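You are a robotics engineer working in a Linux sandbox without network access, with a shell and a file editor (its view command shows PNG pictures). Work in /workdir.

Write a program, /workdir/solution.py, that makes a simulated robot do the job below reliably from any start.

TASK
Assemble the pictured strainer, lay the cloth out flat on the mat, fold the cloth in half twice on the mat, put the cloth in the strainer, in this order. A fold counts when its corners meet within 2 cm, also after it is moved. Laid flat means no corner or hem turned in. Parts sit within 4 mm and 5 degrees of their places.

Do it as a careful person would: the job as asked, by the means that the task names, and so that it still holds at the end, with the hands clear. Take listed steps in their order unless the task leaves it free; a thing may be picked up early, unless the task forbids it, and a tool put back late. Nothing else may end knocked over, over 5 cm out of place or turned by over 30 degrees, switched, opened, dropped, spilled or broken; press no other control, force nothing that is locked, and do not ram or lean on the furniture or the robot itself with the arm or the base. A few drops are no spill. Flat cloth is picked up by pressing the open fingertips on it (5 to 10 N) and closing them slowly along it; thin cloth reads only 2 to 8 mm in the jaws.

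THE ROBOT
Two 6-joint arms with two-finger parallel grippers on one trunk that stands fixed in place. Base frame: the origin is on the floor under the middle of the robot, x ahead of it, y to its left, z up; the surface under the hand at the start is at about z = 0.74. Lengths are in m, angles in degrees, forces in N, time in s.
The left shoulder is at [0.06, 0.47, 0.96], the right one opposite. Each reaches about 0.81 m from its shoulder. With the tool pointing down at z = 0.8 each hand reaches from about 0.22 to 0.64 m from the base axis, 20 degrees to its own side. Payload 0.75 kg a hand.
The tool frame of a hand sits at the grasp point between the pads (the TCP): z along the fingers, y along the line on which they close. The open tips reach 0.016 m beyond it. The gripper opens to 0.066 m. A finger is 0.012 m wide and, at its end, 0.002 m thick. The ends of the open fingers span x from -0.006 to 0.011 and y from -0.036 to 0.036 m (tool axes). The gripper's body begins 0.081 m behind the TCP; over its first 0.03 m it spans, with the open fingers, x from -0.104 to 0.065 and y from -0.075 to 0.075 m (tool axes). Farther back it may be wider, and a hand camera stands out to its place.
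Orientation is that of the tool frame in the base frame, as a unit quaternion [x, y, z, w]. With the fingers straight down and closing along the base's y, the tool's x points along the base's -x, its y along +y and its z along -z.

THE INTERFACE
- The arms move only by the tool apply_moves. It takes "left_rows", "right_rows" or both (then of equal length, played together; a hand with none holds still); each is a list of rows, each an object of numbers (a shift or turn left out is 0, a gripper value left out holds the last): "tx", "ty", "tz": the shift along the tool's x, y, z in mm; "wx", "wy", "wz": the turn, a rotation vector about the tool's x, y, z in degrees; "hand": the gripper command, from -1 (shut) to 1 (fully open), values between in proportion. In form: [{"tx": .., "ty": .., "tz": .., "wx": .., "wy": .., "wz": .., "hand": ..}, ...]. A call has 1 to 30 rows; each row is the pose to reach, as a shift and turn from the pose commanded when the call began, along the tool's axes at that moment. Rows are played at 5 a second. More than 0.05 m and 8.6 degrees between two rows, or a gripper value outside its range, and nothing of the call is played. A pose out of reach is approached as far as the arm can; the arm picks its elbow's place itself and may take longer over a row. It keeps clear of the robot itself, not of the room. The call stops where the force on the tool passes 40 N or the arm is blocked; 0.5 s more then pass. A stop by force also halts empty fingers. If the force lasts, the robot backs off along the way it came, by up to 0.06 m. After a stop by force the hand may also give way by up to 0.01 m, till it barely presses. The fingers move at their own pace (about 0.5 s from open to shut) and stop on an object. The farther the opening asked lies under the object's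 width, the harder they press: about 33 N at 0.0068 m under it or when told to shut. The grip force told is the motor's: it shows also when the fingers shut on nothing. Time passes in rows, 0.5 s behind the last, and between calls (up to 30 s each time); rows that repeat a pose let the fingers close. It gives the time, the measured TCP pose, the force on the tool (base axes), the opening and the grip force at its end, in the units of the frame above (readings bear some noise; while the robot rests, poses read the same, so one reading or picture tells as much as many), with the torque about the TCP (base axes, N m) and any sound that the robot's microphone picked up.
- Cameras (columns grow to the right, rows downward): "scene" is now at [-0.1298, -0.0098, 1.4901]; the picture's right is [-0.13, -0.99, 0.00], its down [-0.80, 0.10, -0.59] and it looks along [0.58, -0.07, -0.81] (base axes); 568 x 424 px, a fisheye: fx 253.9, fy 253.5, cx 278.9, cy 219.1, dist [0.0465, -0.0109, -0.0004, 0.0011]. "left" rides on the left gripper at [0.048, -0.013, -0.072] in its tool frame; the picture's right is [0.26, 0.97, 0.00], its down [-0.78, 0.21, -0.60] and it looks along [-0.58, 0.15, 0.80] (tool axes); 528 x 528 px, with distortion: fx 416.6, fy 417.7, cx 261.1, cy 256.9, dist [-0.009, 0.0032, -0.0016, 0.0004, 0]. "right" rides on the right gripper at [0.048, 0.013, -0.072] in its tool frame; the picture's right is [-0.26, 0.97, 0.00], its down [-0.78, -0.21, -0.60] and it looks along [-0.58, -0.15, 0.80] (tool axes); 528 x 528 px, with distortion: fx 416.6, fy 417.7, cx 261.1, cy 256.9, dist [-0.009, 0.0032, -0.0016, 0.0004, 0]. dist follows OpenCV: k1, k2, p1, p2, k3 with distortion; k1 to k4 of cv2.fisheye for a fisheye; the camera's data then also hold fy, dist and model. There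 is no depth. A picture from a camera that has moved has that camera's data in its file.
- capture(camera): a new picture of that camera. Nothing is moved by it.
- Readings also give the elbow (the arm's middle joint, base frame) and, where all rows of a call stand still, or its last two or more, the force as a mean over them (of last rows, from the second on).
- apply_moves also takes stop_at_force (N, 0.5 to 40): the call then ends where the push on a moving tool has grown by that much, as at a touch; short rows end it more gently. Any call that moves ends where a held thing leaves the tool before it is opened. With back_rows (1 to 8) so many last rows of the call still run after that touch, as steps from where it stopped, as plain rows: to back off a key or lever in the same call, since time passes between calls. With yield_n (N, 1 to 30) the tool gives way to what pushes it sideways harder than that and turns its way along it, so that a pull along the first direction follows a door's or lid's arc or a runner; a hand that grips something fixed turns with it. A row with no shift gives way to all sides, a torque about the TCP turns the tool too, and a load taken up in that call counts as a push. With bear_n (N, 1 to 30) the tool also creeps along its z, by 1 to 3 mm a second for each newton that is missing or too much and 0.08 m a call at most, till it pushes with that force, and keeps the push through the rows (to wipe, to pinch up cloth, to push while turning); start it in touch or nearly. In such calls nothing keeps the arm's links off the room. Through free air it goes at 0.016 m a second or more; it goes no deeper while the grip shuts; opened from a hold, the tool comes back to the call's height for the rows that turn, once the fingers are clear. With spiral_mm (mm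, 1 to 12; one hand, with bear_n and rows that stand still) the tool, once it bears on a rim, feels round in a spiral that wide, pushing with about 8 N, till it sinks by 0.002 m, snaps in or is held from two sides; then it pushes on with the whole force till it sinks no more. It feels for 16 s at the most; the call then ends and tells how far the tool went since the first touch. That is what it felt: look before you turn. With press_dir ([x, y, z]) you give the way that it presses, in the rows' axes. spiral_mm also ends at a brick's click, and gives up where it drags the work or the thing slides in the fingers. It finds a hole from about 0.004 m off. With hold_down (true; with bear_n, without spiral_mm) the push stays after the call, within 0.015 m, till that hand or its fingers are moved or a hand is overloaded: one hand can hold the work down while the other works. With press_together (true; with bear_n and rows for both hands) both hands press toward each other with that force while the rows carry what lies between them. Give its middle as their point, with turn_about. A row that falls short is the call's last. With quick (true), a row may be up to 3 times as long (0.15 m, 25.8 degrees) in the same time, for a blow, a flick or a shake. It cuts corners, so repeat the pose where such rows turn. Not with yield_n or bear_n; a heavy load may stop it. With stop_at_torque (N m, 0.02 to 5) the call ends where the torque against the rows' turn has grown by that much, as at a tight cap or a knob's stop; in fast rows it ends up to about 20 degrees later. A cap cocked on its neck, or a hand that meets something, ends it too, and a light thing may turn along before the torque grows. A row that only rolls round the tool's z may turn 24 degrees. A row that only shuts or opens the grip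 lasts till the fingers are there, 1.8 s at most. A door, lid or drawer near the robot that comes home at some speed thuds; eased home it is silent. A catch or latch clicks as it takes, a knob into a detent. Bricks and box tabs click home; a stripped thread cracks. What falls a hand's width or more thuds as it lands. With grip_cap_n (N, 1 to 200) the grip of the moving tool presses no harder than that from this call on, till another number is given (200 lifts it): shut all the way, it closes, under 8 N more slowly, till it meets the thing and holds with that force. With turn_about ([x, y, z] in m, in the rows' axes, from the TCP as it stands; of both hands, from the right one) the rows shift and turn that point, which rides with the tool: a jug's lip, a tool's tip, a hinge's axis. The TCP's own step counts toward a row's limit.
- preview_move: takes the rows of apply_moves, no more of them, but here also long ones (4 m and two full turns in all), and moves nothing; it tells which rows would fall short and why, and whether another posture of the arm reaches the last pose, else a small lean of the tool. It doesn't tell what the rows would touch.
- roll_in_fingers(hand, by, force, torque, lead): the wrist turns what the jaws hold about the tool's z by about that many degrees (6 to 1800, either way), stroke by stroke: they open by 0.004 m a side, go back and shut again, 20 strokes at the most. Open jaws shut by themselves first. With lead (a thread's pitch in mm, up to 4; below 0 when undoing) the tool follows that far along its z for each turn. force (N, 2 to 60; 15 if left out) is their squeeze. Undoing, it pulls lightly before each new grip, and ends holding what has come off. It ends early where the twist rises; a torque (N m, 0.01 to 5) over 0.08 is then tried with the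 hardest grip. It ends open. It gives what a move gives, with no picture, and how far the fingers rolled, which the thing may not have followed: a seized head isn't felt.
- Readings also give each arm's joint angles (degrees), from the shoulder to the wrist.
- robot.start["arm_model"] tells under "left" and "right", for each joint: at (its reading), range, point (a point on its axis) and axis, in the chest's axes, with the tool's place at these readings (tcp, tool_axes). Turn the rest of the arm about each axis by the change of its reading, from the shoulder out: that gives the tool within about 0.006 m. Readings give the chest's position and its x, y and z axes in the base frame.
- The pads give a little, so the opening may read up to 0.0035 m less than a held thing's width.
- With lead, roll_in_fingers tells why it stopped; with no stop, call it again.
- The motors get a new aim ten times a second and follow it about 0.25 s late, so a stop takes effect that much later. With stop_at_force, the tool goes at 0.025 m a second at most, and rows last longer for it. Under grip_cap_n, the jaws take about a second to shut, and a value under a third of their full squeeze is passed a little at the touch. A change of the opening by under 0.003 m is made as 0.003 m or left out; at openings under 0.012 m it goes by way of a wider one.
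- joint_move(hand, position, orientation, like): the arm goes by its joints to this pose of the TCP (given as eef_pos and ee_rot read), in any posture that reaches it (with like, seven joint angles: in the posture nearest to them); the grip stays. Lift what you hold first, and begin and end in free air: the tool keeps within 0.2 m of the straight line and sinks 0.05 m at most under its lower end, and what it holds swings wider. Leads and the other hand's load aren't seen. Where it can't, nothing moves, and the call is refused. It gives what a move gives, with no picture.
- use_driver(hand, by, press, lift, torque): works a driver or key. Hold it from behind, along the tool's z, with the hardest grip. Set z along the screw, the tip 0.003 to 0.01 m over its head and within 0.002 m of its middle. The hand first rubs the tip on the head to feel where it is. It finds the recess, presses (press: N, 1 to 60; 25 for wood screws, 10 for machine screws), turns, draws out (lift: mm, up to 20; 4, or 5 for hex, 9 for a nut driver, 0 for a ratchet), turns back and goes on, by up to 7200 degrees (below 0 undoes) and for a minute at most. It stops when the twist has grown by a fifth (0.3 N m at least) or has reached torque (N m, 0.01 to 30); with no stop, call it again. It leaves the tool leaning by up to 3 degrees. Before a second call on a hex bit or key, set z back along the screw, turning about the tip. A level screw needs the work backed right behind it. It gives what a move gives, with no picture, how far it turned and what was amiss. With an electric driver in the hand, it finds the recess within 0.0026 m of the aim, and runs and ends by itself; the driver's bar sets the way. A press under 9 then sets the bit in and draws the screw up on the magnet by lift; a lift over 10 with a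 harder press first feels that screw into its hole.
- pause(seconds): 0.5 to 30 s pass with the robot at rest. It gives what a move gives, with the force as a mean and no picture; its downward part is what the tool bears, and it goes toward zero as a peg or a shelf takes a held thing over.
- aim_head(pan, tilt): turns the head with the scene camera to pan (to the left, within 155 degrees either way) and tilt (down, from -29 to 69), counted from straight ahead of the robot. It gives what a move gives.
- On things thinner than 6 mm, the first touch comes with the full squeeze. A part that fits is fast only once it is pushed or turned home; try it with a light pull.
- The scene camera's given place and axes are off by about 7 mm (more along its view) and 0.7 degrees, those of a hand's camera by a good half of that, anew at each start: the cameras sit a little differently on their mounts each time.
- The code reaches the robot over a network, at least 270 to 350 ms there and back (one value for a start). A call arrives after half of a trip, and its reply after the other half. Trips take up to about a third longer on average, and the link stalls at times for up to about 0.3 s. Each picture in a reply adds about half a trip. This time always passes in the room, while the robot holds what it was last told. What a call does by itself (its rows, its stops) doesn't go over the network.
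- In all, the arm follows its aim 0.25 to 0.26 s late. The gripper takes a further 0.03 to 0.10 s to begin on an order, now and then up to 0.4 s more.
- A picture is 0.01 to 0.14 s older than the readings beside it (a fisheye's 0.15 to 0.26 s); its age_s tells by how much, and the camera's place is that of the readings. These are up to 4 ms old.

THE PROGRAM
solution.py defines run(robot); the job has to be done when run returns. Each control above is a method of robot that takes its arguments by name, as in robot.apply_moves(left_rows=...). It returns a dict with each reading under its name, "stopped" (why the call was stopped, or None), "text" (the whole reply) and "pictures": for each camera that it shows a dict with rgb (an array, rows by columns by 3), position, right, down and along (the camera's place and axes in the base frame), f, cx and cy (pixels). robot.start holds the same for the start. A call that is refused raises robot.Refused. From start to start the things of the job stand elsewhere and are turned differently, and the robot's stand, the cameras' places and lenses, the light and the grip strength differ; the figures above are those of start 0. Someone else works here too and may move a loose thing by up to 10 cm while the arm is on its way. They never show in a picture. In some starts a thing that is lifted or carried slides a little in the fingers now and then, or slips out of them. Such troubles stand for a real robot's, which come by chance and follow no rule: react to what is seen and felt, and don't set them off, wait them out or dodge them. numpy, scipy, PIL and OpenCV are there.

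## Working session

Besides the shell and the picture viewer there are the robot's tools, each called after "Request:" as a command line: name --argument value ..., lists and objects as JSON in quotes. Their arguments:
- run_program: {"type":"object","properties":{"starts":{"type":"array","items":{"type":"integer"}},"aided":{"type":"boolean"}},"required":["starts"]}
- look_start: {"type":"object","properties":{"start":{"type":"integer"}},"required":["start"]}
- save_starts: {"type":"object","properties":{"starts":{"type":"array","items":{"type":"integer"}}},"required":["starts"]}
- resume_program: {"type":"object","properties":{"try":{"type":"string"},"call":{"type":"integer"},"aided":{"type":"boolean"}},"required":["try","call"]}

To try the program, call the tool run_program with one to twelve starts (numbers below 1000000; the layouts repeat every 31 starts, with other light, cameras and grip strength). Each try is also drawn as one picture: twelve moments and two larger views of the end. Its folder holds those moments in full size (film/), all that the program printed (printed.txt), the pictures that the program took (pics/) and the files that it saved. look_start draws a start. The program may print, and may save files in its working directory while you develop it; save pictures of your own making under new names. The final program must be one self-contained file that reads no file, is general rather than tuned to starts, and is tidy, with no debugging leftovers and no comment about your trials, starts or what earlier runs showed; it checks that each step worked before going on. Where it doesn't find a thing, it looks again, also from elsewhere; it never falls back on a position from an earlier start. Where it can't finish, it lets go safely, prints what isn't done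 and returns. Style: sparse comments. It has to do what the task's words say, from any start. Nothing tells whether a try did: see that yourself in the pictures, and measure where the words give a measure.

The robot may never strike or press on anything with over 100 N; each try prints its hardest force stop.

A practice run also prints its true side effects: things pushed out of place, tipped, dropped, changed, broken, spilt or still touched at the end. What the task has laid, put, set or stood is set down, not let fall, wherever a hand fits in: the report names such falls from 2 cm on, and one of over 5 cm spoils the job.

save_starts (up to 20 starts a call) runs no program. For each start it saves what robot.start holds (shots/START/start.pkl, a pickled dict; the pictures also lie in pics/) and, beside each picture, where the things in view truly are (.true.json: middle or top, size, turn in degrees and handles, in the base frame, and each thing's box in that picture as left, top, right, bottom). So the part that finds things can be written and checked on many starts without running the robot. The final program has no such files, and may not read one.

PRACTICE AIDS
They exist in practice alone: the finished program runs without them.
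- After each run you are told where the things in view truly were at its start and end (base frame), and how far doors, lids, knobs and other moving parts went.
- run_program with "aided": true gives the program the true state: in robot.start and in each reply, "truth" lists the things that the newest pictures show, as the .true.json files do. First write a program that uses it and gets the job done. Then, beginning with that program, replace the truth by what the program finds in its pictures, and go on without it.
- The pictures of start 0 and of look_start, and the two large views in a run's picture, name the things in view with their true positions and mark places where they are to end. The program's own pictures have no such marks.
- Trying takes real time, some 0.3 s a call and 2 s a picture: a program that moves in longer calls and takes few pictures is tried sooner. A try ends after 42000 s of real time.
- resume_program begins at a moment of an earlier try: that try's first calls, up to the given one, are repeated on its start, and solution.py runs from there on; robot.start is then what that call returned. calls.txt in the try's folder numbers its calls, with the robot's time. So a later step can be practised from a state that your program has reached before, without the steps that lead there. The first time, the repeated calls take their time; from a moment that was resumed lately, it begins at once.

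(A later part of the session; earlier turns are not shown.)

```bash
cd /workdir && ls && wc -l src/*.py && ls runs | tail -10 && cat src/85_dbg.py src/90_main.py
```

```text
QUEUE
an1.py
an10.py
an11.py
an12.py
an13.py
an14.py
an15.py
an16.py
an17.py
an18.py
an19.py
an2.py
an20.py
an21.py
an22.py
an23.py
an24.py
an25.py
an26.py
an27.py
an28.py
an29.py
an3.py
an30.py
an31.py
an32.py
an4.py
an40.py
an41.py
an42.py
an43.py
an44.py
an45.py
an46.py
an47.py
an48.py
an49.py
an5.py
an50.py
an51.py
an52.py
an53.py
an54.py
an55.py
an56.py
an57.py
an58.py
an59.py
an6.py
an60.py
an61.py
an62.py
an63.py
an64.py
an65.py
an66.py
an67.py
an68.py
an7.py
an70.py
an71.py
an72.py
an73.py
an74.py
an75.py
an8.py
an9.py
ba.py
bb.sh
build.py
calls.py
cv1.py
dd.sh
draw
dry.py
dry10.py
dry11.py
dry12.py
dry2.py
dry3.py
dry4.py
dry5.py
dry6.py
dry7.py
dry8.py
dry9.py
ds.py
ds2.py
ed.py
exp
fit1.py
fit2.py
fl.sh
geo.py
held
kin.py
lg.sh
lint.py
mkset.py
mont.py
pics
pl.py
pp.py
pq.py
pv.py
replay.py
rr.sh
runs
set
shots
show_truth.py
snap.py
solution.py
sp.py
src
src_v008
src_v009
src_v018
src_v019
src_v020
src_v022
src_v023
src_v024
src_v025
src_v026
src_v033
src_v034
src_v036
src_v037
src_v039
src_v041
src_v043
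src_v053
src_v055
src_v056
src_v058
src_v059
src_v060
src_v061
start0
state
sumr.py
sv.py
t1.py
t10.py
t11.py
t12.py
t2.py
t3.py
t4.py
t5.py
t6.py
t7.py
t8.py
t9.py
t_rails.py
v
x_base.py
zc.py
   212 src/10_core.py
   143 src/15_shapes.py
   378 src/20_arm.py
   138 src/30_calibration.py
   161 src/40_parts.py
   452 src/50_assembly.py
   188 src/60_cloth_vision.py
   345 src/70_cloth.py
   285 src/75_spread.py
   429 src/78_fold.py
   264 src/85_dbg.py
    41 src/90_main.py
  3036 total
061_start164
061_start166
062_start161
062_start162
062_start163
062_start165
062_start167
062_start168
062_start170
062_start187

# ---- debugging (development builds only)
import pickle, time, os, traceback, gc, ctypes
LIBC = ctypes.CDLL(None); LIBC.mallopt(-3, 131072); LIBC.mallopt(-1, 131072); LIBC.mallopt(-8, 1)
DBG = dict(pics_on=True, zed=None, hems=0, limit=1900, again=1900, ease=0, calls=[], notes=[], t=0.0, truth={}, n=0, pics=0, file=None, draw=os.environ.get('DRAW'))
P = {}
VARIANTS = {}
np.set_printoptions(suppress=True, precision=4, linewidth=200)


def dbg(*a):
    if DBG['file'] is None:
        DBG['file'] = open(os.environ.get('DBGLOG', 'dbg.txt'), 'w')
    print(f"[{DBG['n']} {DBG['t']:.0f}s p{DBG['pics']}]", *[np.round(x, 4) if isinstance(x, (float, np.ndarray)) else x for x in a], file=DBG['file'], flush=True)


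def note(tag, **k):
    DBG['notes'].append((tag, DBG['n'], k))


def dbg_view(view):
    view.index = DBG['pics']
    note('view', index=view.index, T=view.T, arm=view.arm.name if view.arm else None, cloth=DBG['truth'].get('cloth'))


def dbg_play(rig, paths, forces, last):
    if rig.stopped:
        dbg('STOPPED', rig.stopped)
    for arm in paths:
        if last:
            note('play', arm=arm.name, goal=arm.goal, q=arm.q, aim=arm.aim, way=arm.way, bias=arm.bias, n=len(paths[arm]), force=(forces or {}).get(arm), T=arm.tool(), G=arm.tool(arm.goal), width=arm.width)


def dbg_fit(pairs, T, seen, agree):
    if DBG['draw']:
        ims = {}
        for (shape, view), e in zip(pairs, seen):
            k = 3 if view.fisheye else 1.5
            if view not in ims:
                ims[view] = cv2.resize(np.ascontiguousarray(view.raw[..., ::-1]), None, fx=k, fy=k, interpolation=cv2.INTER_CUBIC)
            for pts, col in ((shape.outline(view, T)[1], (255, 0, 0)), (e[1], (0, 0, 255))):
                for u in pts:
                    cv2.circle(ims[view], tuple(int(x) for x in np.clip(((u + .5) * k - .5) * 8, -9999, 99999)), 9, col, -1, cv2.LINE_AA, 3)
        DBG['fits'] = DBG.get('fits', 0) + 1
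        for view, im in ims.items():
            cv2.putText(im, f'{agree:.2f}', (5, 40), 0, 0.8, (0, 255, 255), 2)
            cv2.imwrite(f"{DBG['draw']}/fit_{DBG['fits']:03d}_{view.index:03d}.png", im)


def mm(d):
    return np.round(np.asarray(d) * ([1000] * 3 + [57.3] * 3)[:np.shape(d)[-1]], 1)


def dbg_image(name, im):
    if DBG['draw']:
        cv2.imwrite(f"{DBG['draw']}/{name}_{DBG['pics']:03d}.png", im)


def truth(name):
    return DBG['truth'].get(name)


class Recorder:
    def __init__(s, robot):
        s.robot, s.start, s.Refused = robot, robot.start, robot.Refused
        s.keep(robot.start)

    def keep(s, r):
        DBG['t'] = r.get('time_s', DBG['t'])
        names = {t['name'] for t in r.get('truth') or []}
        for n in names:
            DBG['truth'][n] = [t for t in r['truth'] if t['name'] == n]

    def __getattr__(s, name):
        def call(**k):
            try:
                r = getattr(s.robot, name)(**k)
            except s.Refused as e:
                DBG['calls'].append((name, k, str(e))); dbg('REFUSED', name, e)
                raise
            if name == 'capture':
                gc.collect(); LIBC.malloc_trim(0)
            DBG['n'] += 1; DBG["pics"] += len(r.get("pictures", {})); s.keep(r)
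            DBG['calls'].append((name, k, {a: (b if a != 'pictures' else {c: {x: y for x, y in p.items() if x != 'rgb'} for c, p in b.items()}) for a, b in r.items()}))
            if 'sound' in r['text'] or 'heard' in r['text']:
                dbg('SOUND', [l for l in r['text'].split('\n') if 'sound' in l or 'heard' in l])
            return r
        return call


def recorded(fn):
    def run(robot):
        t0 = time.process_time()
        if not robot.start['time_s']:
            P.update(VARIANTS.get(which(robot), {})); dbg('VARIANT', P)
        try:
            fn(Recorder(robot))
        except Overtime:
            dbg('OVERTIME')
        except BaseException:
            dbg(traceback.format_exc())
            raise
        finally:
            dbg('cpu', time.process_time() - t0)
            if not os.environ.get('DBGLOG'):
                pickle.dump((robot.start, DBG['calls'], DBG['notes']), open('log.pkl', 'wb'))
    return run



def last_force(arm):
    return [c for c in DBG['calls'] if not isinstance(c[2], str)][-1][2].get(arm.name + '_ft_force')


def dbg_sight(s):
    note('sight', views=[v.index for v in s.views], centre=s.plan.points[s.plan.shape[0] // 2, s.plan.shape[1] // 2], cloth=DBG['truth'].get('cloth'))
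    if DBG['draw']:
        ims = []
        for v in s.views:
            rgb, seen = s.plan.map(v, v.rgb)
            im = np.ascontiguousarray(np.uint8(np.clip(rgb * seen[..., None], 0, 255))[..., ::-1])
            c = np.round(s.plan.cell(s.outline)).astype(int)
            im[c[:, 0], c[:, 1]] = (255, 0, 0)
            ims.append(im[::-1, ::-1])
        cv2.imwrite(f"{DBG['draw']}/sight_{DBG['pics']:03d}.png", np.hstack(ims))


SIGS = {0: (.275, .09, 1.066), 1: (.363, .208, 1.044), 2: (.418, .251, .985), 3: (.281, .069, 1.068), 4: (.328, .13, .984), 5: (.343, .087, 1.006), 6: (.333, .12, 1.039), 7: (.328, .132, 1.026), 8: (.275, .091, 1.062), 9: (.324, .144, 1.061), 10: (.336, .111, 1.033), 11: (.355, .221, 1.027), 12: (.374, .239, .985), 13: (.322, .146, 1.0), 14: (.321, .15, 1.04), 15: (.261, .126, 1.073)}


def which(robot):
    return min(SIGS, key=lambda s: norm(np.array(SIGS[s]) - robot.start['left_eef_pos']))


def true_corners(mat):
    c = np.array(truth('cloth')[0]['own_corners'])
    return apply(mat, c - truth('mat')[0]['top'])


def show(tag, mat):
    c = true_corners(mat)
    dbg(tag, 'open', truth('cloth')[0]['lies_open'], 'top', truth('cloth')[0]['top_z'], np.round((c - [0, mat[1, 3], MAT_TOP]) * 1000).astype(int).tolist(),
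        'sides', np.round(norm(c - np.roll(c, -1, 0)) * 1000).astype(int))
    return c


def restore(robot):
    import zlib, base64
    states = pickle.loads(zlib.decompress(base64.b64decode(STATES)))
    st = states[min(states, key=lambda k: abs(k - robot.start['time_s']))] if robot.start['time_s'] else states[-1 - which(robot)]
    rig = Rig.__new__(Rig)
    rig.robot, rig.stopped, rig.holding = robot, None, []
    rig.left, rig.right = rig.arms = Arm.__new__(Arm), Arm.__new__(Arm)
    rig.scene_error, rig.scene_balance = st['scene']
    for arm, name in zip(rig.arms, ('left', 'right')):
        arm.lens = (np.array([417., 417.]), np.array([261., 257.]))
        arm.__dict__.update(st['arms'][name])
    rig.rest(0.5)
    for arm in rig.arms:
        arm.goal, arm.lost = arm.q, True
    DBG['truth'] = {**st['truth'], **DBG['truth']}
    dbg('restored', st['start'])
    note('cal', mat=st['mat'], cams={a.name: (a.balance, a.fingers) for a in rig.arms} | {'scene': (rig.scene_balance, None)}, true_mat=np.array(truth('mat')[0]['top']))
    return rig, st['mat'], st['sieve']



def dbg_cloth(tag, work, pairs=None):
    if not truth('cloth'):
        return
    c = true_corners(work.mat)
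    DBG['corners'] = c
    if pairs is None:
        return show(tag, work.mat)
    dbg(tag, 'open', truth('cloth')[0]['lies_open'], 'gaps', [(mm(c[a] - c[b]).round().astype(int).tolist(), int(round((c[a, 2] - MAT_TOP) * 1000))) for a, b in pairs],
        'most', int(1000 * norm(c[:, None] - c[None]).max()), mm(c - [0, work.mat[1, 3], MAT_TOP]).round().astype(int).tolist())


def dbg_ids(work, p, count=1):
    return np.argsort(norm(true_corners(work.mat)[:, :2] - p[:2]))[:count].tolist() if truth('cloth') else [0] * count


def dbg_off(work, p):
    return int(1000 * norm(true_corners(work.mat)[:, :2] - p[:2]).min()) if truth('cloth') else -1


def dbg_widths(work):
    return [round(arm.width * 1000, 1) for arm in work.rig.arms]


class Overtime(Exception):
    pass


def dbg_time():
    if DBG['t'] > DBG['limit'] or os.path.exists('/workdir/STOP'):
        raise Overtime


def dbg_pairs(work, crease, closing):
    """Each corner on one side of the crease with the corner nearest to its mirror image."""
    if not truth('cloth'):
        return []
    c, n = true_corners(work.mat), toward(closing)
    side = (c - crease) @ n
    order = np.argsort(side)
    mirror = c - 2 * side[:, None] * n
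    a, b = order[:2]; p, q = order[2:]
    return [(a, p), (b, q)] if norm(mirror[a] - c[p]) + norm(mirror[b] - c[q]) < norm(mirror[a] - c[q]) + norm(mirror[b] - c[p]) else [(a, q), (b, p)]


def dbg_flat(work):
    c = true_corners(work.mat)
    return truth('cloth')[0]['lies_open'] >= 0.94 and norm(c - np.roll(c, -1, 0)).min() > 0.244 and np.ptp(norm(c - np.roll(c, -1, 0))) < 0.025


def dbg_mark(work, quad):
    if truth('cloth'):
        nl, nr, fr, fl = [dbg_ids(work, p)[0] for p in quad]
        DBG['zed'] = (nl, fl), (nr, fr)
        dbg_cloth('marked', work)


def dbg_layers(tag, work):
    """Held pair, free pair (top minus bottom), held minus free, heights from the bottom layer up."""
    if not truth('cloth') or not DBG['zed']:
        return dbg('Z', tag, dbg_widths(work))
    c = true_corners(work.mat)
    (hb, ht), (fb, ft) = DBG['zed']
    i = lambda v: np.round(np.asarray(v) * 1000).astype(int).tolist()
    held, free = (c[hb] + c[ht]) / 2, (c[fb] + c[ft]) / 2
    dbg('Z', tag, 'held', i(c[ht] - c[hb]), 'free', i(c[ft] - c[fb]), 'h-f', i(held - free), 'h', i(held[:2] - [work.middle[0] - MAT_HALF, work.middle[1]]),
        'z', i(c[[fb, ft, ht, hb], 2] - MAT_TOP), 'most', int(1000 * norm(c[:, None] - c[None]).max()), dbg_widths(work))


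def dbg_trouble(step):
    def run(*a):
        try:
            return step(*a)
        except Overtime:
            raise
        except Exception as e:
            dbg('TROUBLE', repr(e), [f.name for f in traceback.extract_tb(e.__traceback__)][1:])
            raise
    return run


def dbg_lower_tip(arm):
    return round(1000 * (apply(arm.tool(), [[0, y * (arm.width / 2 + 0.002), TIP] for y in (1, -1)])[:, 2].min() - TABLE), 1)


def dbg_keep(rig, mat, sieve):
    dbg('ASSEMBLED')
    if not os.environ.get('DBGLOG'):
        pickle.dump((DBG['t'], dict(start=which(rig.robot), scene=(rig.scene_error, rig.scene_balance), arms={a.name: dict(a.__dict__) for a in rig.arms},
                                    mat=mat, sieve=sieve, truth=DBG['truth'])), open('state.pkl', 'wb'))
    note('cal', mat=mat, cams={a.name: (a.balance, a.fingers) for a in rig.arms} | {'scene': (rig.scene_balance, None)}, true_mat=truth('mat') and np.array(truth('mat')[0]['top']))


def dbg_bite(work, arm):
    """The corners near the fingertips, in the tool's axes from the tips."""
    if truth('cloth'):
        c = apply(inverse(arm.tool()), true_corners(work.mat)) - [0, 0, TIP]
        dbg('bite', arm.name, np.round(c[norm(c) < 0.06] * 1000).astype(int).tolist())


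# ---------------------------------------------------------------- the job

STEPS = ['assemble the strainer', 'lay the cloth flat', 'fold the cloth twice', 'put the cloth in the strainer']


def do_laundry(work, done):
    """A cloth that does not come out neatly is laid flat again; each time the limits are eased a little."""
    work.last_seen = work.find()
    for ease in (0, 0.001, 0.003, 0.006, 0.02):
        del done[1:]
        ease = max(ease, DBG['ease'])  # DBG
        sight = work.spread(work.last_seen, work.loose)
        dbg_cloth('FLAT', work)  # DBG
        done.append(STEPS[1])
        work.attempt(work.find_strainer)
        sight = work.fold_twice(sight, ease)
        if sight and is_folded(sight, 2, ease):
            done.append(STEPS[2])
            work.attempt(work.find_strainer)
            if work.stow(sight, ease) and work.lies_in_sieve():
                dbg('FINISHED')  # DBG
                return done.append(STEPS[3])
        dbg('AGAIN', ease); DBG.update(limit=DBG['again'])  # DBG
    raise Failed('the cloth did not come out neatly')


def run(robot):
    rig, done = Rig(robot), []
    try:
        mat = calibrate(rig)
        sieve = assemble(rig, mat)
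        done.append(STEPS[0])
        dbg_keep(rig, mat, sieve)  # DBG
        do_laundry(Laundry(rig, mat, sieve), done)
    except (Failed, robot.Refused) as trouble:
        dbg('FAILED', traceback.format_exc())  # DBG
        print(f'Stopped because {trouble}. Not done: {", ".join(STEPS[len(done):])}.')
    with contextlib.suppress(Failed, robot.Refused):
        rig.park()
```

```bash
cd /workdir && cat src/78_fold.py
```

```text
# ---------------------------------------------------------------- folding and stowing the cloth

HALF_SIDE, PLEAT = 0.138, 0.015
# A pinch takes only the top layer, so layers are clamped from the side: how far along and in from their corner, and what the jaws then read.
INSET, BITE = 0.03, 0.024
TWO_LAYERS, FOUR_LAYERS = 0.002, 0.0033
# The lower fingertip's way at the mat's edge: how far inward, how high above the table, and the opening.
SETTING = [(-0.03, 0.15, 0.046), (-0.003, 0.012, 0.046), (0, 0, 0.046)]
SHUTTING = [(0.004 * s, 0.006 + 0.009 * s, 0.046 * (1 - s)) for s in (0, 0.3, 0.6, 0.8, 1)]
# Where the other hand may bear on the cloth to push it there: how far along and in from the clamp.
PUSHES = np.array([(0.026, 0.08), (0.024, 0.092), (0.022, 0.105), (0.022, 0.115), (0.01, 0.115)])
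Push = collections.namedtuple('Push', 'origin shift swing offsets')
# The hands' routes, and the edges of the lower half that each hand's camera expects: a point, the way out across it, and a weight.
Turnover = collections.namedtuple('Turnover', 'routes edges')
OPEN_FINGERS = Shape([[(-12, -48, -30), (12, 48, 16)]], None, spacing=15)
# Lean, pitch and skew of a hand that reaches in from its side.
ATTITUDES = np.array(list(itertools.product(range(10, 61, 5), range(-20, 41, 5), range(-45, 46, 5))), float)
ARC = np.array([0.08, 0.19, 0.32, 0.46, 0.6, 0.74, 0.87, 0.975, 1])


def landing(end, way, length, drag):
    """A way for the fingertips that lays hanging cloth down so that it trails behind them."""
    s = np.linspace(0, 1, 8)[:, None]
    path = end - way * (length + drag) * (1 - s) + UP * (length - 0.004) * (1 - 0.25 * s - 0.75 * s ** 2.5)
    return [path[0] + UP * 0.03, *path]


def arc(first, last):
    return first + (last - first) * ARC[:, None] + np.sin(np.pi * ARC)[:, None] * UP * 0.105


def sideways(arm, point, roll, lean, pitch, skew):
    """The pose of a hand that reaches in from its side, with the fingers above each other, rolled over away from the robot."""
    R = spin(-arm.side * skew) @ tool_down(0, lean, -90 * arm.side) @ turn(-UP * arm.side * np.radians(roll)) @ turn([0, np.radians(pitch), 0])
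    return pose(point - R[:, 2] * TIP, R)


def finger_at(arm, tip, width, lean, skew):
    """The sideways pose in which the lower fingertip is at tip."""
    T = sideways(arm, tip, 0, lean, 0, skew)
    return shifted(T, T[:3, 1] * np.sign(T[2, 1]) * (width / 2 + 0.002))


def open_hand_gap(T, other):
    ends = apply(other.tool(), [[0, y * (other.width / 2 + 0.003), TIP] for y in (1, -1)])
    return min(hand_gap(T, other.tool()), OPEN_FINGERS.distance(T, ends))


def edge_offset(view, point, way, limit):
    """How far beyond the point on the mat, going that way, the cloth ends; at most limit either way."""
    offsets = np.arange(-limit, limit, 0.0005)
    pale = view.sample(paleness(view), view.project(at(point, MAT_TOP + 0.003) + np.outer(offsets, way)))
    return offsets[np.argmax(np.cumsum(pale - 0.2))]


def is_folded(sight, times, ease):
    """Whether the footprint is that of the cloth folded once or twice with its edges together, give or take ease."""
    if not sight.found:
        return False
    _, sides, stray = sight.rectangle(0.5)
    dbg('folded?', times, sight.area, np.round(sides * 1000), stray)  # DBG
    short, long = np.sort(sides).reshape(2, 2)
    if times == 1:
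        return np.abs(short - 0.1375).max() < 0.0095 + ease and np.abs(long - 0.277).max() < 0.016 + ease and stray < 0.0155 + ease
    return np.abs(sides - 0.1405).max() < 0.0125 + ease and stray < 0.0135 + ease


class Laundry(Spreading):
    def __init__(self, rig, mat, sieve):
        super().__init__(rig, mat, sieve)
        # The strip's open near corner lies by the mat's left edge, and its far end in both arms' reach.
        self.strip_heading = -9 - 140 * self.middle[1]
        self.strip_place = self.middle + [-0.008, MAT_HALF - 0.012 - (spin(self.strip_heading) @ [INSET - HALF_SIDE, HALF_SIDE / 2, 0])[1], 0]
        self.packet_place = self.middle + [-0.085, MAT_HALF - 0.085, 0]
        # Where the free corners of the folded cloth were left.
        self.loose = None
        self.last_seen = None

    def see(self, place, radius):
        self.last_seen = self.find(place, radius)
        dbg_layers('seen', self)  # DBG
        return self.last_seen

    def find_strainer(self):
        rig, known = self.rig, self.sieve
        for lean in (-18, 0):
            views = rig.look_at(rig.right, known[:3, 3] + UP * 0.036, 0, lean, 0.38, -0.2)
            seen = find_sieve(views, known[:3, 3], known[2, 3]) if views else None
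            if seen is not None:
                dbg('strainer', mm(difference(seen, known)))  # DBG
                self.note_strainer(pose(seen[:3, 3], spin(wrap(heading(seen[:, 0]) - heading(known[:, 0]), 90)) @ known[:3, :3]))
                return True
        return False

    # ------------------------------------------------------------ sliding and clamping

    def sliding_route(self, arm, spot, place, swing, yaw):
        """Cost and poses that draw the open fingertips from the spot to the place, turning them by swing."""
        poses, cost, lean, joints = [], 0, 0, None
        for share in np.linspace(0, 1, 3 + int(abs(swing) / 25)):
            for lean in sorted(range(-48, 49, 4), key=lambda a: abs(a) + 0.5 * abs(a - lean)):
                T = standing(at(spot + (place - spot) * share ** (1 + abs(swing) / 90), MAT_TOP + 0.004), tool_down(yaw + swing * share, lean), 0)
                q = arm.reach(T, margin=3)
                if (q is not None and (joints is None or np.abs(q - joints).max() < 1) and self.crowding(T) < 0.5
                        and all(open_hand_gap(T, other) > 0.008 for other in self.rig.holding)):
                    break
            else:
                return np.inf, arm, None
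            poses, cost, joints = poses + [T], cost + abs(lean), q
        return cost, arm, poses

    def slide(self, origin, shift, swing, offsets=np.zeros((1, 3))):
        """Shift the folded cloth and turn it about the origin, with a free hand at the first of the offsets that it reaches."""
        for offset in offsets:
            options = (self.sliding_route(arm, origin + offset, origin + shift + spin(swing) @ offset, swing, yaw)
                       for arm in self.rig.arms if arm not in self.rig.holding for yaw in range(0, 360, 20))
            for cost, arm, poses in sorted(options, key=lambda option: option[0]):
                if poses and self.way_up({arm: poses[0]}) and self.way_up({arm: poses[-1]}):
                    dbg('slide', arm.name, cost, offset, shift, swing, np.round(poses[-1][:3, 0], 1))  # DBG
                    return self.drag({arm: poses}, FULL_OPEN)
        return False

    def scoop_route(self, quad, inset, overlap, radius=np.inf):
        """Poses that set the left hand's lower finger on the table beside the mat, inset from the cloth's near left corner, and shut the hand.

        Also returns the hand's skew, and the slide that makes the cloth overlap the finger, on a curve of that radius.
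        """
        arm, out, along = self.rig.left, self.mat[:3, 1], unit(quad[3] - quad[0])
        rim, inward, wanted = quad[0] + along * inset, spin(-90) @ along, np.degrees(0.028 / radius) - heading(along)
        for lean, skew in sorted(itertools.product((55, 50, 45), range(0, 36, 5)), key=lambda a: abs(a[1] - wanted) - 3 * a[0]):
            gap = (MAT_HALF + 0.003 + 0.007 * np.sin(np.radians(skew)) - (rim - self.middle) @ out) / (-inward @ out)
            poses = [finger_at(arm, at(rim + inward * (depth - gap), TABLE + z), width, lean, skew) for depth, z, width in SETTING + SHUTTING]
            if all(arm.reach(T, margin=2) is not None and self.crowding(T) < 0.9 for T in poses):
                dbg('scoop', lean, skew, wanted, gap, tips(poses[-1]), np.degrees(arm.reach(poses[-1], margin=2)).round())  # DBG
                length = gap + overlap
                return poses, skew, Push(rim, -inward * length, -np.degrees(length / radius), PUSHES @ [along, inward])
        raise Failed('the hand does not reach the mat\'s edge')

    def squeeze(self, route, marks):
        arm = self.rig.left
        path = self.rig.lines({arm: route}, 0.05)[arm]
        return self.rig.play({arm: path}, {arm: np.interp(np.linspace(0, len(marks) - 1, len(path)), range(len(marks)), [mark[2] for mark in marks])})

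    def back_out(self, route):
        rig = self.rig
        rig.holding = [arm for arm in rig.holding if arm is rig.right]
        self.squeeze(route[-2:len(SETTING) - 1:-1], SHUTTING[-2::-1])
        rig.move(rig.left, shifted(route[len(SETTING)], [0, 0.045, 0.004]), step=0.012)

    def scoop(self, route, push, least):
        """The right hand slides the cloth off the mat's edge onto the left one's lower finger. That hand shuts, and keeps what reads as all layers.

        Returns its picture from before it shut, or None.
        """
        rig, left = self.rig, self.rig.left
        rig.go({left: route[0]}, SETTING[0][2])
        rig.move(left, route[1], step=0.02)
        rig.settle([left], 0.001, 0.7, 3)
        rig.holding = [left]
        done = rig.move(left, route[2], step=0.004) and rig.move(left, route[2], force=-3 * UP)
        dbg('set', mm(difference(left.tool(), route[2])), dbg_lower_tip(left))  # DBG
        done = done and self.slide(*push)
        dbg_layers('pushed', self)  # DBG
        view = rig.look(left)
        done = done and self.squeeze(route[len(SETTING):], SHUTTING) and left.width > least
        dbg_layers('clamped', self); dbg_bite(self, left)  # DBG
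        return view if done else self.back_out(route)

    def rolling_route(self, arm, start, points, rolls, leans, skews):
        """Sideways poses through the points, as near to the wanted attitudes as the arm and the strainer allow, or None."""
        poses, attitude, joints = [], np.array([leans[0], 0, skews[0]]), arm.reach(start, margin=-3)
        for point, roll, lean, skew in zip(points, rolls, leans, skews):
            costs = np.abs(ATTITUDES - [lean, 0, skew]).sum(1) + ((ATTITUDES - attitude) ** 2).sum(1) / 25
            for attitude in ATTITUDES[np.argsort(costs)[:700]]:
                T = sideways(arm, point, roll, *attitude)
                q = arm.reach(T, margin=2) if self.crowding(T) < 0.7 else None
                if q is not None and q[4] > 0.3 and (joints is None or np.abs(q - joints).max() < 1.3):
                    break
            else:
                dbg('no side pose', arm.name, point, roll)  # DBG
                return None
            dbg('side', arm.name, point, int(roll), attitude, np.degrees(q).round()) if os.environ.get('LEGS') else None  # DBG
            poses, joints = poses + [T], q
        return poses

    def unclamp(self, arm, route):
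        """Open a little on the way to the first pose, draw the fingers out to the second, and rise through the rest."""
        rig = self.rig
        dbg_layers('laid', self)  # DBG
        rig.holding = []
        path = rig.lines({arm: route[:1]}, 0.003)[arm]
        rig.play({arm: path}, {arm: np.linspace(0, 0.016, len(path) + 1)[1:]})
        dbg_layers('opened', self)  # DBG
        rig.move(arm, route[1], step=0.008)
        rig.move(arm, *route[2:], step=0.018)
        dbg_layers('released', self)  # DBG

    # ------------------------------------------------------------ first fold

    def fold_once(self, sight, strip):
        """Lift the cloth by a pleat in each hand, so that both halves hang, and lay it down with the fold toward the robot."""
        rig, quad = self.rig, sight.rectangle()[0]
        ends = [near + unit(far - near) * min(norm(far - near) / 2, HALF_SIDE) for near, far in (quad[[0, 3]], quad[[1, 2]])]
        along, middle = unit(ends[0] - ends[1]), np.mean(ends, 0)
        pinches = {arm: Pinch(end - along * arm.side * 0.025, heading(along) + 90, 0.04) for arm, end in zip(rig.arms, ends)}
        path = landing(strip - AWAY * (SIDE / 4 - PLEAT) + UP * 0.009, -AWAY, HALF_SIDE - PLEAT, 0.025)
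        path = [middle + UP * 0.04, *np.linspace(at(middle, path[0][2]), path[0], 4), *path[1:]]
        swings = np.clip((np.arange(len(path)) - 1) / 3, 0, 1) * wrap(90 - heading(along))
        routes = {arm: [p + spin(s) @ (pinch.spot - middle) for p, s in zip(path, swings)] for arm, pinch in pinches.items()}
        turns = dict.fromkeys(pinches, swings)
        poses = self.choose(pinches, routes, turns)[1]
        if not poses:
            raise Failed('the hands do not reach across the cloth')
        dbg_mark(self, quad)  # DBG
        if not (self.pinch(pinches, poses) and self.carry(part(routes, 0, 2), step=0.018) and self.carry(part(routes, 2, 5), part(turns, 2, 5), 0.018)):
            return False
        rig.rest(0.8)
        dbg_layers('lifted', self)  # DBG
        return self.lay(part(routes, 5), -AWAY, SWEEP)

    # ------------------------------------------------------------ second fold

    def strip_errors(self, quad):
        """How far the strip must be shifted and turned to lie in its place, with the fold to the right."""
        lengthwise = max(quad[0] + quad[3] - quad[1] - quad[2], quad[2] + quad[3] - quad[0] - quad[1], key=norm)
        return at(self.strip_place - quad.mean(0), 0), (self.strip_heading - heading(lengthwise) + 45) % 180 - 45

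    def turn_strip(self, sight):
        quad = sight.quad()
        middle, (shift, swing) = quad.mean(0), self.strip_errors(quad)
        shares = np.linspace(0, 1, int(abs(swing) / 15) + 3)
        dbg('turn strip', mm(shift), swing)  # DBG
        for length in np.copysign(0.075, swing - 25) * np.array([1, -1]):
            offset = spin(self.strip_heading - swing) @ [length, -0.025, 0]
            with contextlib.suppress(Failed):
                return self.draw({self.rig.left: middle - offset, self.rig.right: middle + offset}, middle + np.outer(shares, shift), swing * shares)
        return self.slide(middle, shift, swing)

    def corner_route(self, start, skew, end, along):
        """Poses that roll the corner in the left hand over along the strip and lay it down at the end, and then take the hand away."""
        last, s = at(end, MAT_TOP + 0.016), np.minimum(ARC / ARC[-2], 1)
        away = [last + spin(90) @ along * out + UP * z for out, z in ((-0.003, 0.005), (0.026, 0.006), (0.032, 0.03), (0.032, 0.07), (0.032, 0.11))]
        leans, skews = [60] * 6 + [55, 50, 50, 50, 50, 45, 40, 35], skew - 2 * (skew + heading(along)) * np.r_[s, [1] * 5]
        # Just before the end, the hand turns its camera toward the far hem.
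        skews[len(ARC) - 3:len(ARC) - 1] -= [10, 20]
        for roll in (180, 165, 150):
            rolls = roll * np.r_[s + 0.08 * np.sin(2 * np.pi * s), 1, 1, 0.9, 0.8, 0.7]
            route = self.rolling_route(self.rig.left, start, [*arc(tips(start), last), *away], rolls, leans, skews)
            if route:
                dbg('turnover', roll, int(skews[-1]), -90 - int(heading(route[-6][:3, 2])), int(norm(upright(route[-6])[0])), last)  # DBG
                return route
        raise Failed('the hands do not reach across the cloth')

    def pinch_fold(self, view, expected, skew):
        """While the left hand holds its corner, the right one pinches the hem by the fold. Returns how both are to turn the cloth over."""
        (left, right), sight = self.rig.arms, self.look(expected.mean(0), 0.17)
        if not sight.found:
            return None
        quad, held = sight.fitted(expected), left.tool(left.goal)
        clamp, along = tips(held), unit(quad[2] + quad[3] - quad[0] - quad[1])
        out = spin(90) @ along
        hem, width = INSET + edge_offset(view, clamp - along * INSET - out * 0.005, -along, 0.009), (clamp - quad[1]) @ out
        travel, spot = along * (2 * HALF_SIDE - 2 * hem), clamp + along * (0.025 - hem) + out * (0.016 - width)
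        dbg('pulled', mm(quad - [0, self.middle[1], 0])[:, :2].tolist(), mm(quad[1] - expected[1])[:2], mm([along, out] @ (clamp - quad[1])), heading(expected[3] - expected[0]), heading(along)); dbg_cloth('pulled', self)  # DBG
        dbg('hem', hem, 'width', width)  # DBG
        if abs(width - 0.116) > 0.014:
            return None
        end = clamp + travel
        route = self.corner_route(held, skew, end, along)
        pinches = {right: Pinch(spot, heading(along), 0.034, 0.014, slack=15, creep=0.005)}
        points = arc(at(spot, MAT_TOP + 0.013), at(spot + travel + out * 0.004, MAT_TOP + 0.014))
        # Taut cloth leaves the lower half alone, but it must be slack when it is let go.
        points[-1] += out * 0.007
        poses = self.choose(pinches, {right: points})[1]
        planned = poses and self.pinch(pinches, poses) and self.plan({right: right.tool(right.goal)}, {right: points})[1]
        dbg_layers('both', self)  # DBG
        edges = {left: [(end + along * (hem + 0.004) - out * 0.015, along, 1), (end + (along + out) * 0.015, out, 0.5)],
                 right: [(end + along * 0.01 - out * (width + 0.006), -out, 0.5)]}
        return planned and Turnover({left: route} | planned, edges)

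    def turn_over(self, routes, edges):
        """Stop just short of the end, where each hand's camera finds an edge of the lower half, and come down on that."""
        rig, (left, right), last = self.rig, self.rig.arms, len(ARC) - 1
        if not (rig.follow(part(routes, 0, last), 0.014) and left.width > EMPTY):
            return False
        views = {arm: rig.look(arm) for arm in edges}
        shift = sum(way * weight * edge_offset(views[arm], point, way, 0.015) for arm in edges for point, way, weight in edges[arm])
        dbg('aim', mm([edge_offset(views[arm], point, way, 0.015) for arm in edges for point, way, weight in edges[arm]])); dbg_layers('hover', self)  # DBG
        routes = {arm: [shifted(T, shift) for T in route[last:]] for arm, route in routes.items()}
        if not rig.follow(part(routes, 0, 1), 0.01):
            return False
        rig.settle(rig.arms, 0.002, 1, 1)
        dbg_layers('over', self)  # DBG
        rig.play({right: [right.goal] * 3}, {right: [0.01, 0.02, 0.03]})
        T = routes[right][0]
        rig.move(right, standing(at(tips(T), MAT_TOP + 0.005), T[:3, :3], 0.03), step=0.004, force=-3 * UP)
        self.unclamp(left, routes[left][1:])
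        self.withdraw([right])
        return True

    def fold_again(self, sight, least):
        """Clamp the strip's open near corner, pinch the other near corner, and lay both on the far ones."""
        quad, turnover = sight.quad(), None
        clamp, skew, push = self.scoop_route(quad, INSET, 0.013, 0.2)
        view = self.scoop(clamp, push, least)
        if not view:
            return False
        with contextlib.suppress(Failed):
            turnover = self.pinch_fold(view, push.origin + push.shift + (quad - push.origin) @ spin(push.swing).T, skew)
        return self.turn_over(*turnover) if turnover else self.back_out(clamp)

    def pat(self, sight, arm, corner, depth=0.02, slide=0):
        """Press the folded cloth down that far in from its free corners, and slide it away from them, which unrolls the lowest."""
        quad = sight.quad()
        outward = unit(quad[corner] - quad.mean(0))
        return self.smooth({arm: Pinch(quad[corner] - outward * (depth + slide), heading(outward), 0, -slide, slack=90, press=5)}, 0.013)

    def fold_twice(self, sight, ease):
        """Returns the sight of the folded cloth, or None if it has to be laid flat again."""
        strip = self.place - AWAY * 0.03
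        done = self.attempt(self.fold_once, sight, strip)
        sight = self.see(strip, 0.17 if done else 0.19)
        self.loose, tolerance = sight.quad()[3] if done else None, 0.8
        for rounds in range(7):
            if not is_folded(sight, 1, max(ease, 0.003) if rounds else ease):
                break
            shift, swing = self.strip_errors(sight.quad())
            dbg('strip errors', mm(shift), swing)  # DBG
            if max(abs(shift[0]) / 0.015, abs(shift[1] - 0.002 * swing) / 0.009, abs(swing) / 5) < tolerance:
                done, tolerance = self.attempt(self.fold_again, sight, TWO_LAYERS - ease / 20), 0.6
                sight = self.see(sight.middle + toward(self.strip_heading) * 0.068 + [0, 0.02, 0], 0.12) if done else self.see(sight.middle, 0.17)
            else:
                self.attempt(self.turn_strip, sight)
                sight, tolerance = self.see(self.strip_place, 0.17), tolerance + 0.2
            self.loose = sight.quad()[3]
        if sight.area > 0.36:
            return None
        self.attempt(self.pat, sight, self.rig.left, 3)
        return self.see(sight.middle, 0.12)

    # ------------------------------------------------------------ stowing

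    def ways_into_sieve(self, start, skew, inset):
        """The left hand's route that hangs the cloth up with its free corners to the right, and the right hand's that takes it there into the sieve."""
        (left, right), first, aloft = self.rig.arms, tips(start), np.array([0.43, 0.04, 1.0])
        s = np.linspace(0, 1, 7)[1:]
        up = self.rolling_route(left, start, first + (aloft - first) * np.c_[s ** 2, s ** 2, s], 90 * s ** 2, 55 - 35 * s, skew * (1 - s))
        if not up:
            raise Failed('the hand does not get the cloth up')
        taken = sideways(right, apply(up[-1], [inset - BITE, 0, TIP + 0.015]), 90, 55, 0, 0)
        slant = wrap(heading(self.sieve[:, 0]), 90)
        way = toward(slant - 135)
        path = landing(self.sieve[:3, 3] + way * 0.052 + UP * (MESH_HEIGHT + 0.018), way, 0.157, 0.02)
        points = [*np.linspace(tips(taken), path[0] + UP * 0.02, 5)[1:], *path[1:]]
        points += [path[-1] + way * out + UP * z for out, z in ((-0.002, 0.004), (0.032, 0.017), (0.038, 0.04), (0.038, 0.11))]
        s = np.clip(np.arange(1, len(points) + 1) / 4, 0, 1)
        # In this attitude the cloth bends across its diagonal, which does not shift the layers on each other.
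        down = self.rolling_route(right, taken, points, 90 - 50 * s, 55 - 10 * s, slant * s)
        if not down:
            raise Failed('the hand does not reach into the strainer')
        dbg('leans', [int(norm(upright(T)[0])) for T in up + down], int(heading(down[-5][:3, 2])), hand_gap(up[-1], taken))  # DBG
        return up, [taken, *down]

    def hand_over(self, taken, least):
        rig, (left, right) = self.rig, self.rig.arms
        rig.go({right: backed(taken, 0.06)})
        rig.settle(rig.arms, 0.002, 1, 2)
        dbg_layers('offered', self); dbg_bite(self, left)  # DBG
        if not (rig.move(right, taken, step=0.012) and rig.grip([right], 0) and right.width > least):
            dbg_layers('missed', self)  # DBG
            rig.grip([right], FULL_OPEN)
            rig.move(right, backed(taken, 0.06))
            rig.park(right)
            return False
        dbg_layers('clamped', self); dbg_bite(self, right)  # DBG
        rig.holding = [right]
        rig.grip([left], 0.03)
        rig.move(left, shifted(left.tool(left.goal), [0, 0.04, 0.04]), step=0.015)
        rig.park(left)
        return True

    def lift_into_sieve(self, sight, least):
        """Clamp the cloth by its stack of free corners, pass it to the right hand, and lay it into the sieve."""
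        rig, inset = self.rig, 0.046
        clamp, skew, push = self.scoop_route(sight.quad(), inset, 0.016)
        up, down = self.ways_into_sieve(clamp[-1], skew, inset)
        if not self.scoop(clamp, push, least):
            return False
        rig.park(rig.right)
        if not (rig.move(rig.left, *up, step=0.018) and self.hand_over(down[0], least) and rig.move(rig.right, *down[1:5], step=0.018)):
            return False
        rig.rest(0.8)
        dbg_layers('hung', self)  # DBG
        if not (self.has_cloth() and rig.move(rig.right, *down[5:-4], step=0.016) and self.has_cloth()):
            return False
        self.unclamp(rig.right, down[-4:])
        return True

    def stow(self, sight, ease):
        """Bring the folded cloth to the mat's left edge, free corners first, and lift it into the sieve. True if it was let go there."""
        tolerance = 0.8
        for rounds in range(8):
            quad = sight.quad()
            middle, self.loose = quad.mean(0), min(quad, key=lambda p: norm(p - self.loose))
            if not is_folded(sight, 2, max(ease, 0.003) if rounds else ease):
                return False
            shift, swing = at(self.packet_place - middle, 0), wrap(135 - heading(self.loose - middle))
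            dbg('packet errors', mm(shift), swing)  # DBG
            if max(norm(shift) / 0.013, abs(swing) / 7) < tolerance:
                if self.attempt(self.lift_into_sieve, sight, FOUR_LAYERS - ease / 20):
                    return True
                tolerance = 0.6
            elif self.attempt(self.slide, middle, shift, swing):
                self.loose, middle, tolerance = self.packet_place + spin(swing) @ (self.loose - middle), self.packet_place, tolerance + 0.2
            sight = self.see(middle, 0.12)
        return False

    def lies_in_sieve(self):
        sight = self.see(self.sieve[:3, 3], 0.12)
        is_folded(sight, 2, 0)  # DBG
        if square_distance(self.sieve, sight.outline).max() < 0.108:
            for depth, slide in ((0.07, 0.018), (0.02, 0)):
                self.attempt(self.pat, sight, self.rig.right, 1, depth, slide)
                sight = self.see(self.sieve[:3, 3], 0.12)
            [self.rig.look_at(self.rig.right, sight.quad()[1] + [0.015, 0.015, 0.004], yaw, 0, 0.16, -0.2) for yaw in (15, 70)]  # DBG
        dbg('in sieve', square_distance(self.sieve, sight.outline).max(), sight.area, is_folded(sight, 2, 0))  # DBG
        return square_distance(self.sieve, sight.outline).max() < 0.108 and 0.19 < sight.area < 0.34
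```

```bash
cd /workdir && for s in 161 170 165 162; do echo == $s; grep -E "AGAIN|FLAT|FINISHED|folded\?|TROUBLE|STOPPED|OVERTIME|in sieve|ASSEMBLED" runs/062_start$s/dbg.txt | cut -c1-150; done
```

```text
== 161
[190 315s p45] ASSEMBLED
[303 563s p56] STOPPED stopped in row 4 (right hand): the held thing left the tool; the commanded pose is now the measured one
[467 903s p74] FLAT open 0.98 top 0.751 [[575, 159, 1], [570, -113, 3], [297, -106, 6], [301, 165, 1]] sides [272 273 271 274]
[486 945s p77] folded? 1 0.5217 [274. 139. 279. 134.] 0.0086
[507 989s p79] folded? 1 0.5241 [131. 279. 139. 282.] 0.0037
[546 1076s p85] folded? 1 0.2769 [140. 136. 150. 143.] 0.0106
[559 1101s p87] folded? 2 0.278 [140. 136. 151. 142.] 0.0115
[561 1106s p88] folded? 2 0.278 [140. 136. 151. 142.] 0.0115
[582 1139s p92] folded? 2 0.2684 [137. 138. 132. 151.] 0.0127
[620 1221s p95] folded? 2 0.2597 [127. 144. 144. 138.] 0.011
[646 1269s p101] folded? 2 0.2609 [127. 144. 143. 138.] 0.011
[646 1269s p101] in sieve 0.0989 0.2609 False
[646 1269s p101] FINISHED
== 170
[154 245s p39] STOPPED stopped in row 4 (left hand): the held thing left the tool; the commanded pose is now the measured one
[213 344s p48] ASSEMBLED
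[385 702s p69] FLAT open 0.98 top 0.758 [[581, 139, 8], [573, -137, 14], [307, -139, 1], [310, 137, 1]] sides [276 266 276 271]
[403 741s p72] folded? 1 0.5415 [274. 143. 281. 138.] 0.0035
[421 779s p74] folded? 1 0.528 [135. 279. 137. 280.] 0.004
[463 850s p80] folded? 1 0.2803 [142. 143. 149. 138.] 0.0134
[475 872s p82] folded? 2 0.2826 [143. 143. 150. 138.] 0.014
[475 872s p82] AGAIN 0
[481 883s p82] STOPPED stopped in row 4 (left hand): the held thing left the tool; the commanded pose is now the measured one
[580 1089s p93] FLAT open 1.0 top 0.759 [[305, -136, 4], [579, -126, 6], [580, 140, 4], [305, 137, 13]] sides [274 266 275 273]
[598 1128s p96] folded? 1 0.5409 [278. 141. 276. 141.] 0.0047
[617 1166s p98] folded? 1 0.5252 [132. 280. 140. 280.] 0.0049
[661 1249s p104] folded? 1 0.2818 [140. 140. 147. 144.] 0.0092
[674 1272s p106] folded? 2 0.2804 [140. 141. 147. 142.] 0.0102
[676 1276s p107] folded? 2 0.2804 [140. 141. 147. 142.] 0.0102
[694 1307s p109] folded? 2 0.2742 [141. 140. 137. 143.] 0.0037
[728 1384s p112] folded? 2 0.2534 [128. 144. 144. 127.] 0.0065
[757 1437s p118] folded? 2 0.2583 [135. 144. 141. 127.] 0.0048
[757 1437s p118] in sieve 0.0881 0.2583 False
[757 1437s p118] FINISHED
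== 165
[114 199s p32] STOPPED stopped in row 3 (right hand): the held thing left the tool; the commanded pose is now the measured one
[174 304s p44] STOPPED stopped in row 15 (left hand): the held thing left the tool; the commanded pose is now the measured one
[208 364s p49] STOPPED stopped in row 1 (right hand): the force on the tool passed its limit at 52 N (the readings are from after the stop); the comma
[260 451s p58] ASSEMBLED
[383 706s p74] FLAT open 0.98 top 0.758 [[297, 135, 14], [300, -133, 2], [570, -131, 12], [571, 146, 9]] sides [268 270 277 274]
[400 750s p77] folded? 1 0.5394 [276. 139. 281. 142.] 0.0051
[420 792s p79] folded? 1 0.533 [138. 280. 136. 282.] 0.0044
[469 882s p85] folded? 1 0.281 [138. 147. 152. 139.] 0.0225
[482 908s p87] folded? 2 0.2827 [139. 145. 152. 140.] 0.0155
[482 908s p87] AGAIN 0
[507 958s p89] STOPPED stopped in row 2 (left hand): the held thing left the tool; the commanded pose is now the measured one
[765 1590s p125] FLAT open 0.97 top 0.76 [[557, 150, 16], [301, 142, 1], [303, -134, 3], [569, -123, 13]] sides [257 276 266 273]
[784 1632s p128] folded? 1 0.5212 [274. 137. 276. 137.] 0.0057
[804 1674s p130] folded? 1 0.5262 [134. 286. 136. 277.] 0.0052
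[847 1761s p136] folded? 1 0.2615 [138. 132. 144. 138.] 0.0073
[859 1787s p138] folded? 2 0.2652 [138. 135. 146. 137.] 0.0093
[861 1792s p139] folded? 2 0.2652 [138. 135. 146. 137.] 0.0093
[878 1821s p141] folded? 2 0.2716 [144. 139. 130. 147.] 0.0073
[913 1902s p144] folded? 2 0.2553 [134. 144. 141. 127.] 0.0068
[913 1902s p144] OVERTIME
== 162
[186 306s p45] ASSEMBLED
[304 567s p56] STOPPED stopped in row 2 (right hand): the held thing left the tool; the commanded pose is now the measured one
[357 682s p64] FLAT open 0.99 top 0.76 [[280, -99, 1], [549, -126, 16], [579, 143, 6], [308, 168, 4]] sides [271 271 272 268]
[375 723s p67] folded? 1 0.5339 [276. 140. 274. 137.] 0.0075
[395 764s p69] folded? 1 0.5253 [133. 281. 138. 278.] 0.0061
[433 842s p75] folded? 1 0.2689 [137. 145. 146. 139.] 0.0189
[445 865s p77] folded? 2 0.2684 [138. 147. 147. 136.] 0.0205
[445 865s p77] AGAIN 0
[502 1000s p83] STOPPED stopped in row 1 (right hand): the held thing left the tool; the commanded pose is now the measured one
[503 1002s p83] STOPPED stopped in row 1 (right hand): the held thing left the tool; the commanded pose is now the measured one
[741 1537s p107] FLAT open 0.99 top 0.76 [[562, -129, 5], [561, 139, 16], [297, 150, 8], [286, -119, 9]] sides [268 264 269 276]
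[759 1577s p110] folded? 1 0.5388 [277. 141. 276. 137.] 0.0059
[778 1617s p112] folded? 1 0.5246 [136. 280. 137. 277.] 0.0048
[819 1696s p118] folded? 1 0.2687 [138. 135. 152. 137.] 0.0115
[832 1721s p120] folded? 2 0.2703 [139. 137. 152. 136.] 0.0111
[834 1725s p121] folded? 2 0.2703 [139. 137. 152. 136.] 0.0111
[853 1755s p123] folded? 2 0.273 [130. 136. 145. 152.] 0.0111
[890 1836s p126] folded? 2 0.2566 [137. 133. 138. 138.] 0.005
[916 1885s p132] folded? 2 0.2605 [140. 132. 137. 141.] 0.0044
[916 1885s p132] in sieve 0.0889 0.2605 True
[916 1885s p132] FINISHED
```

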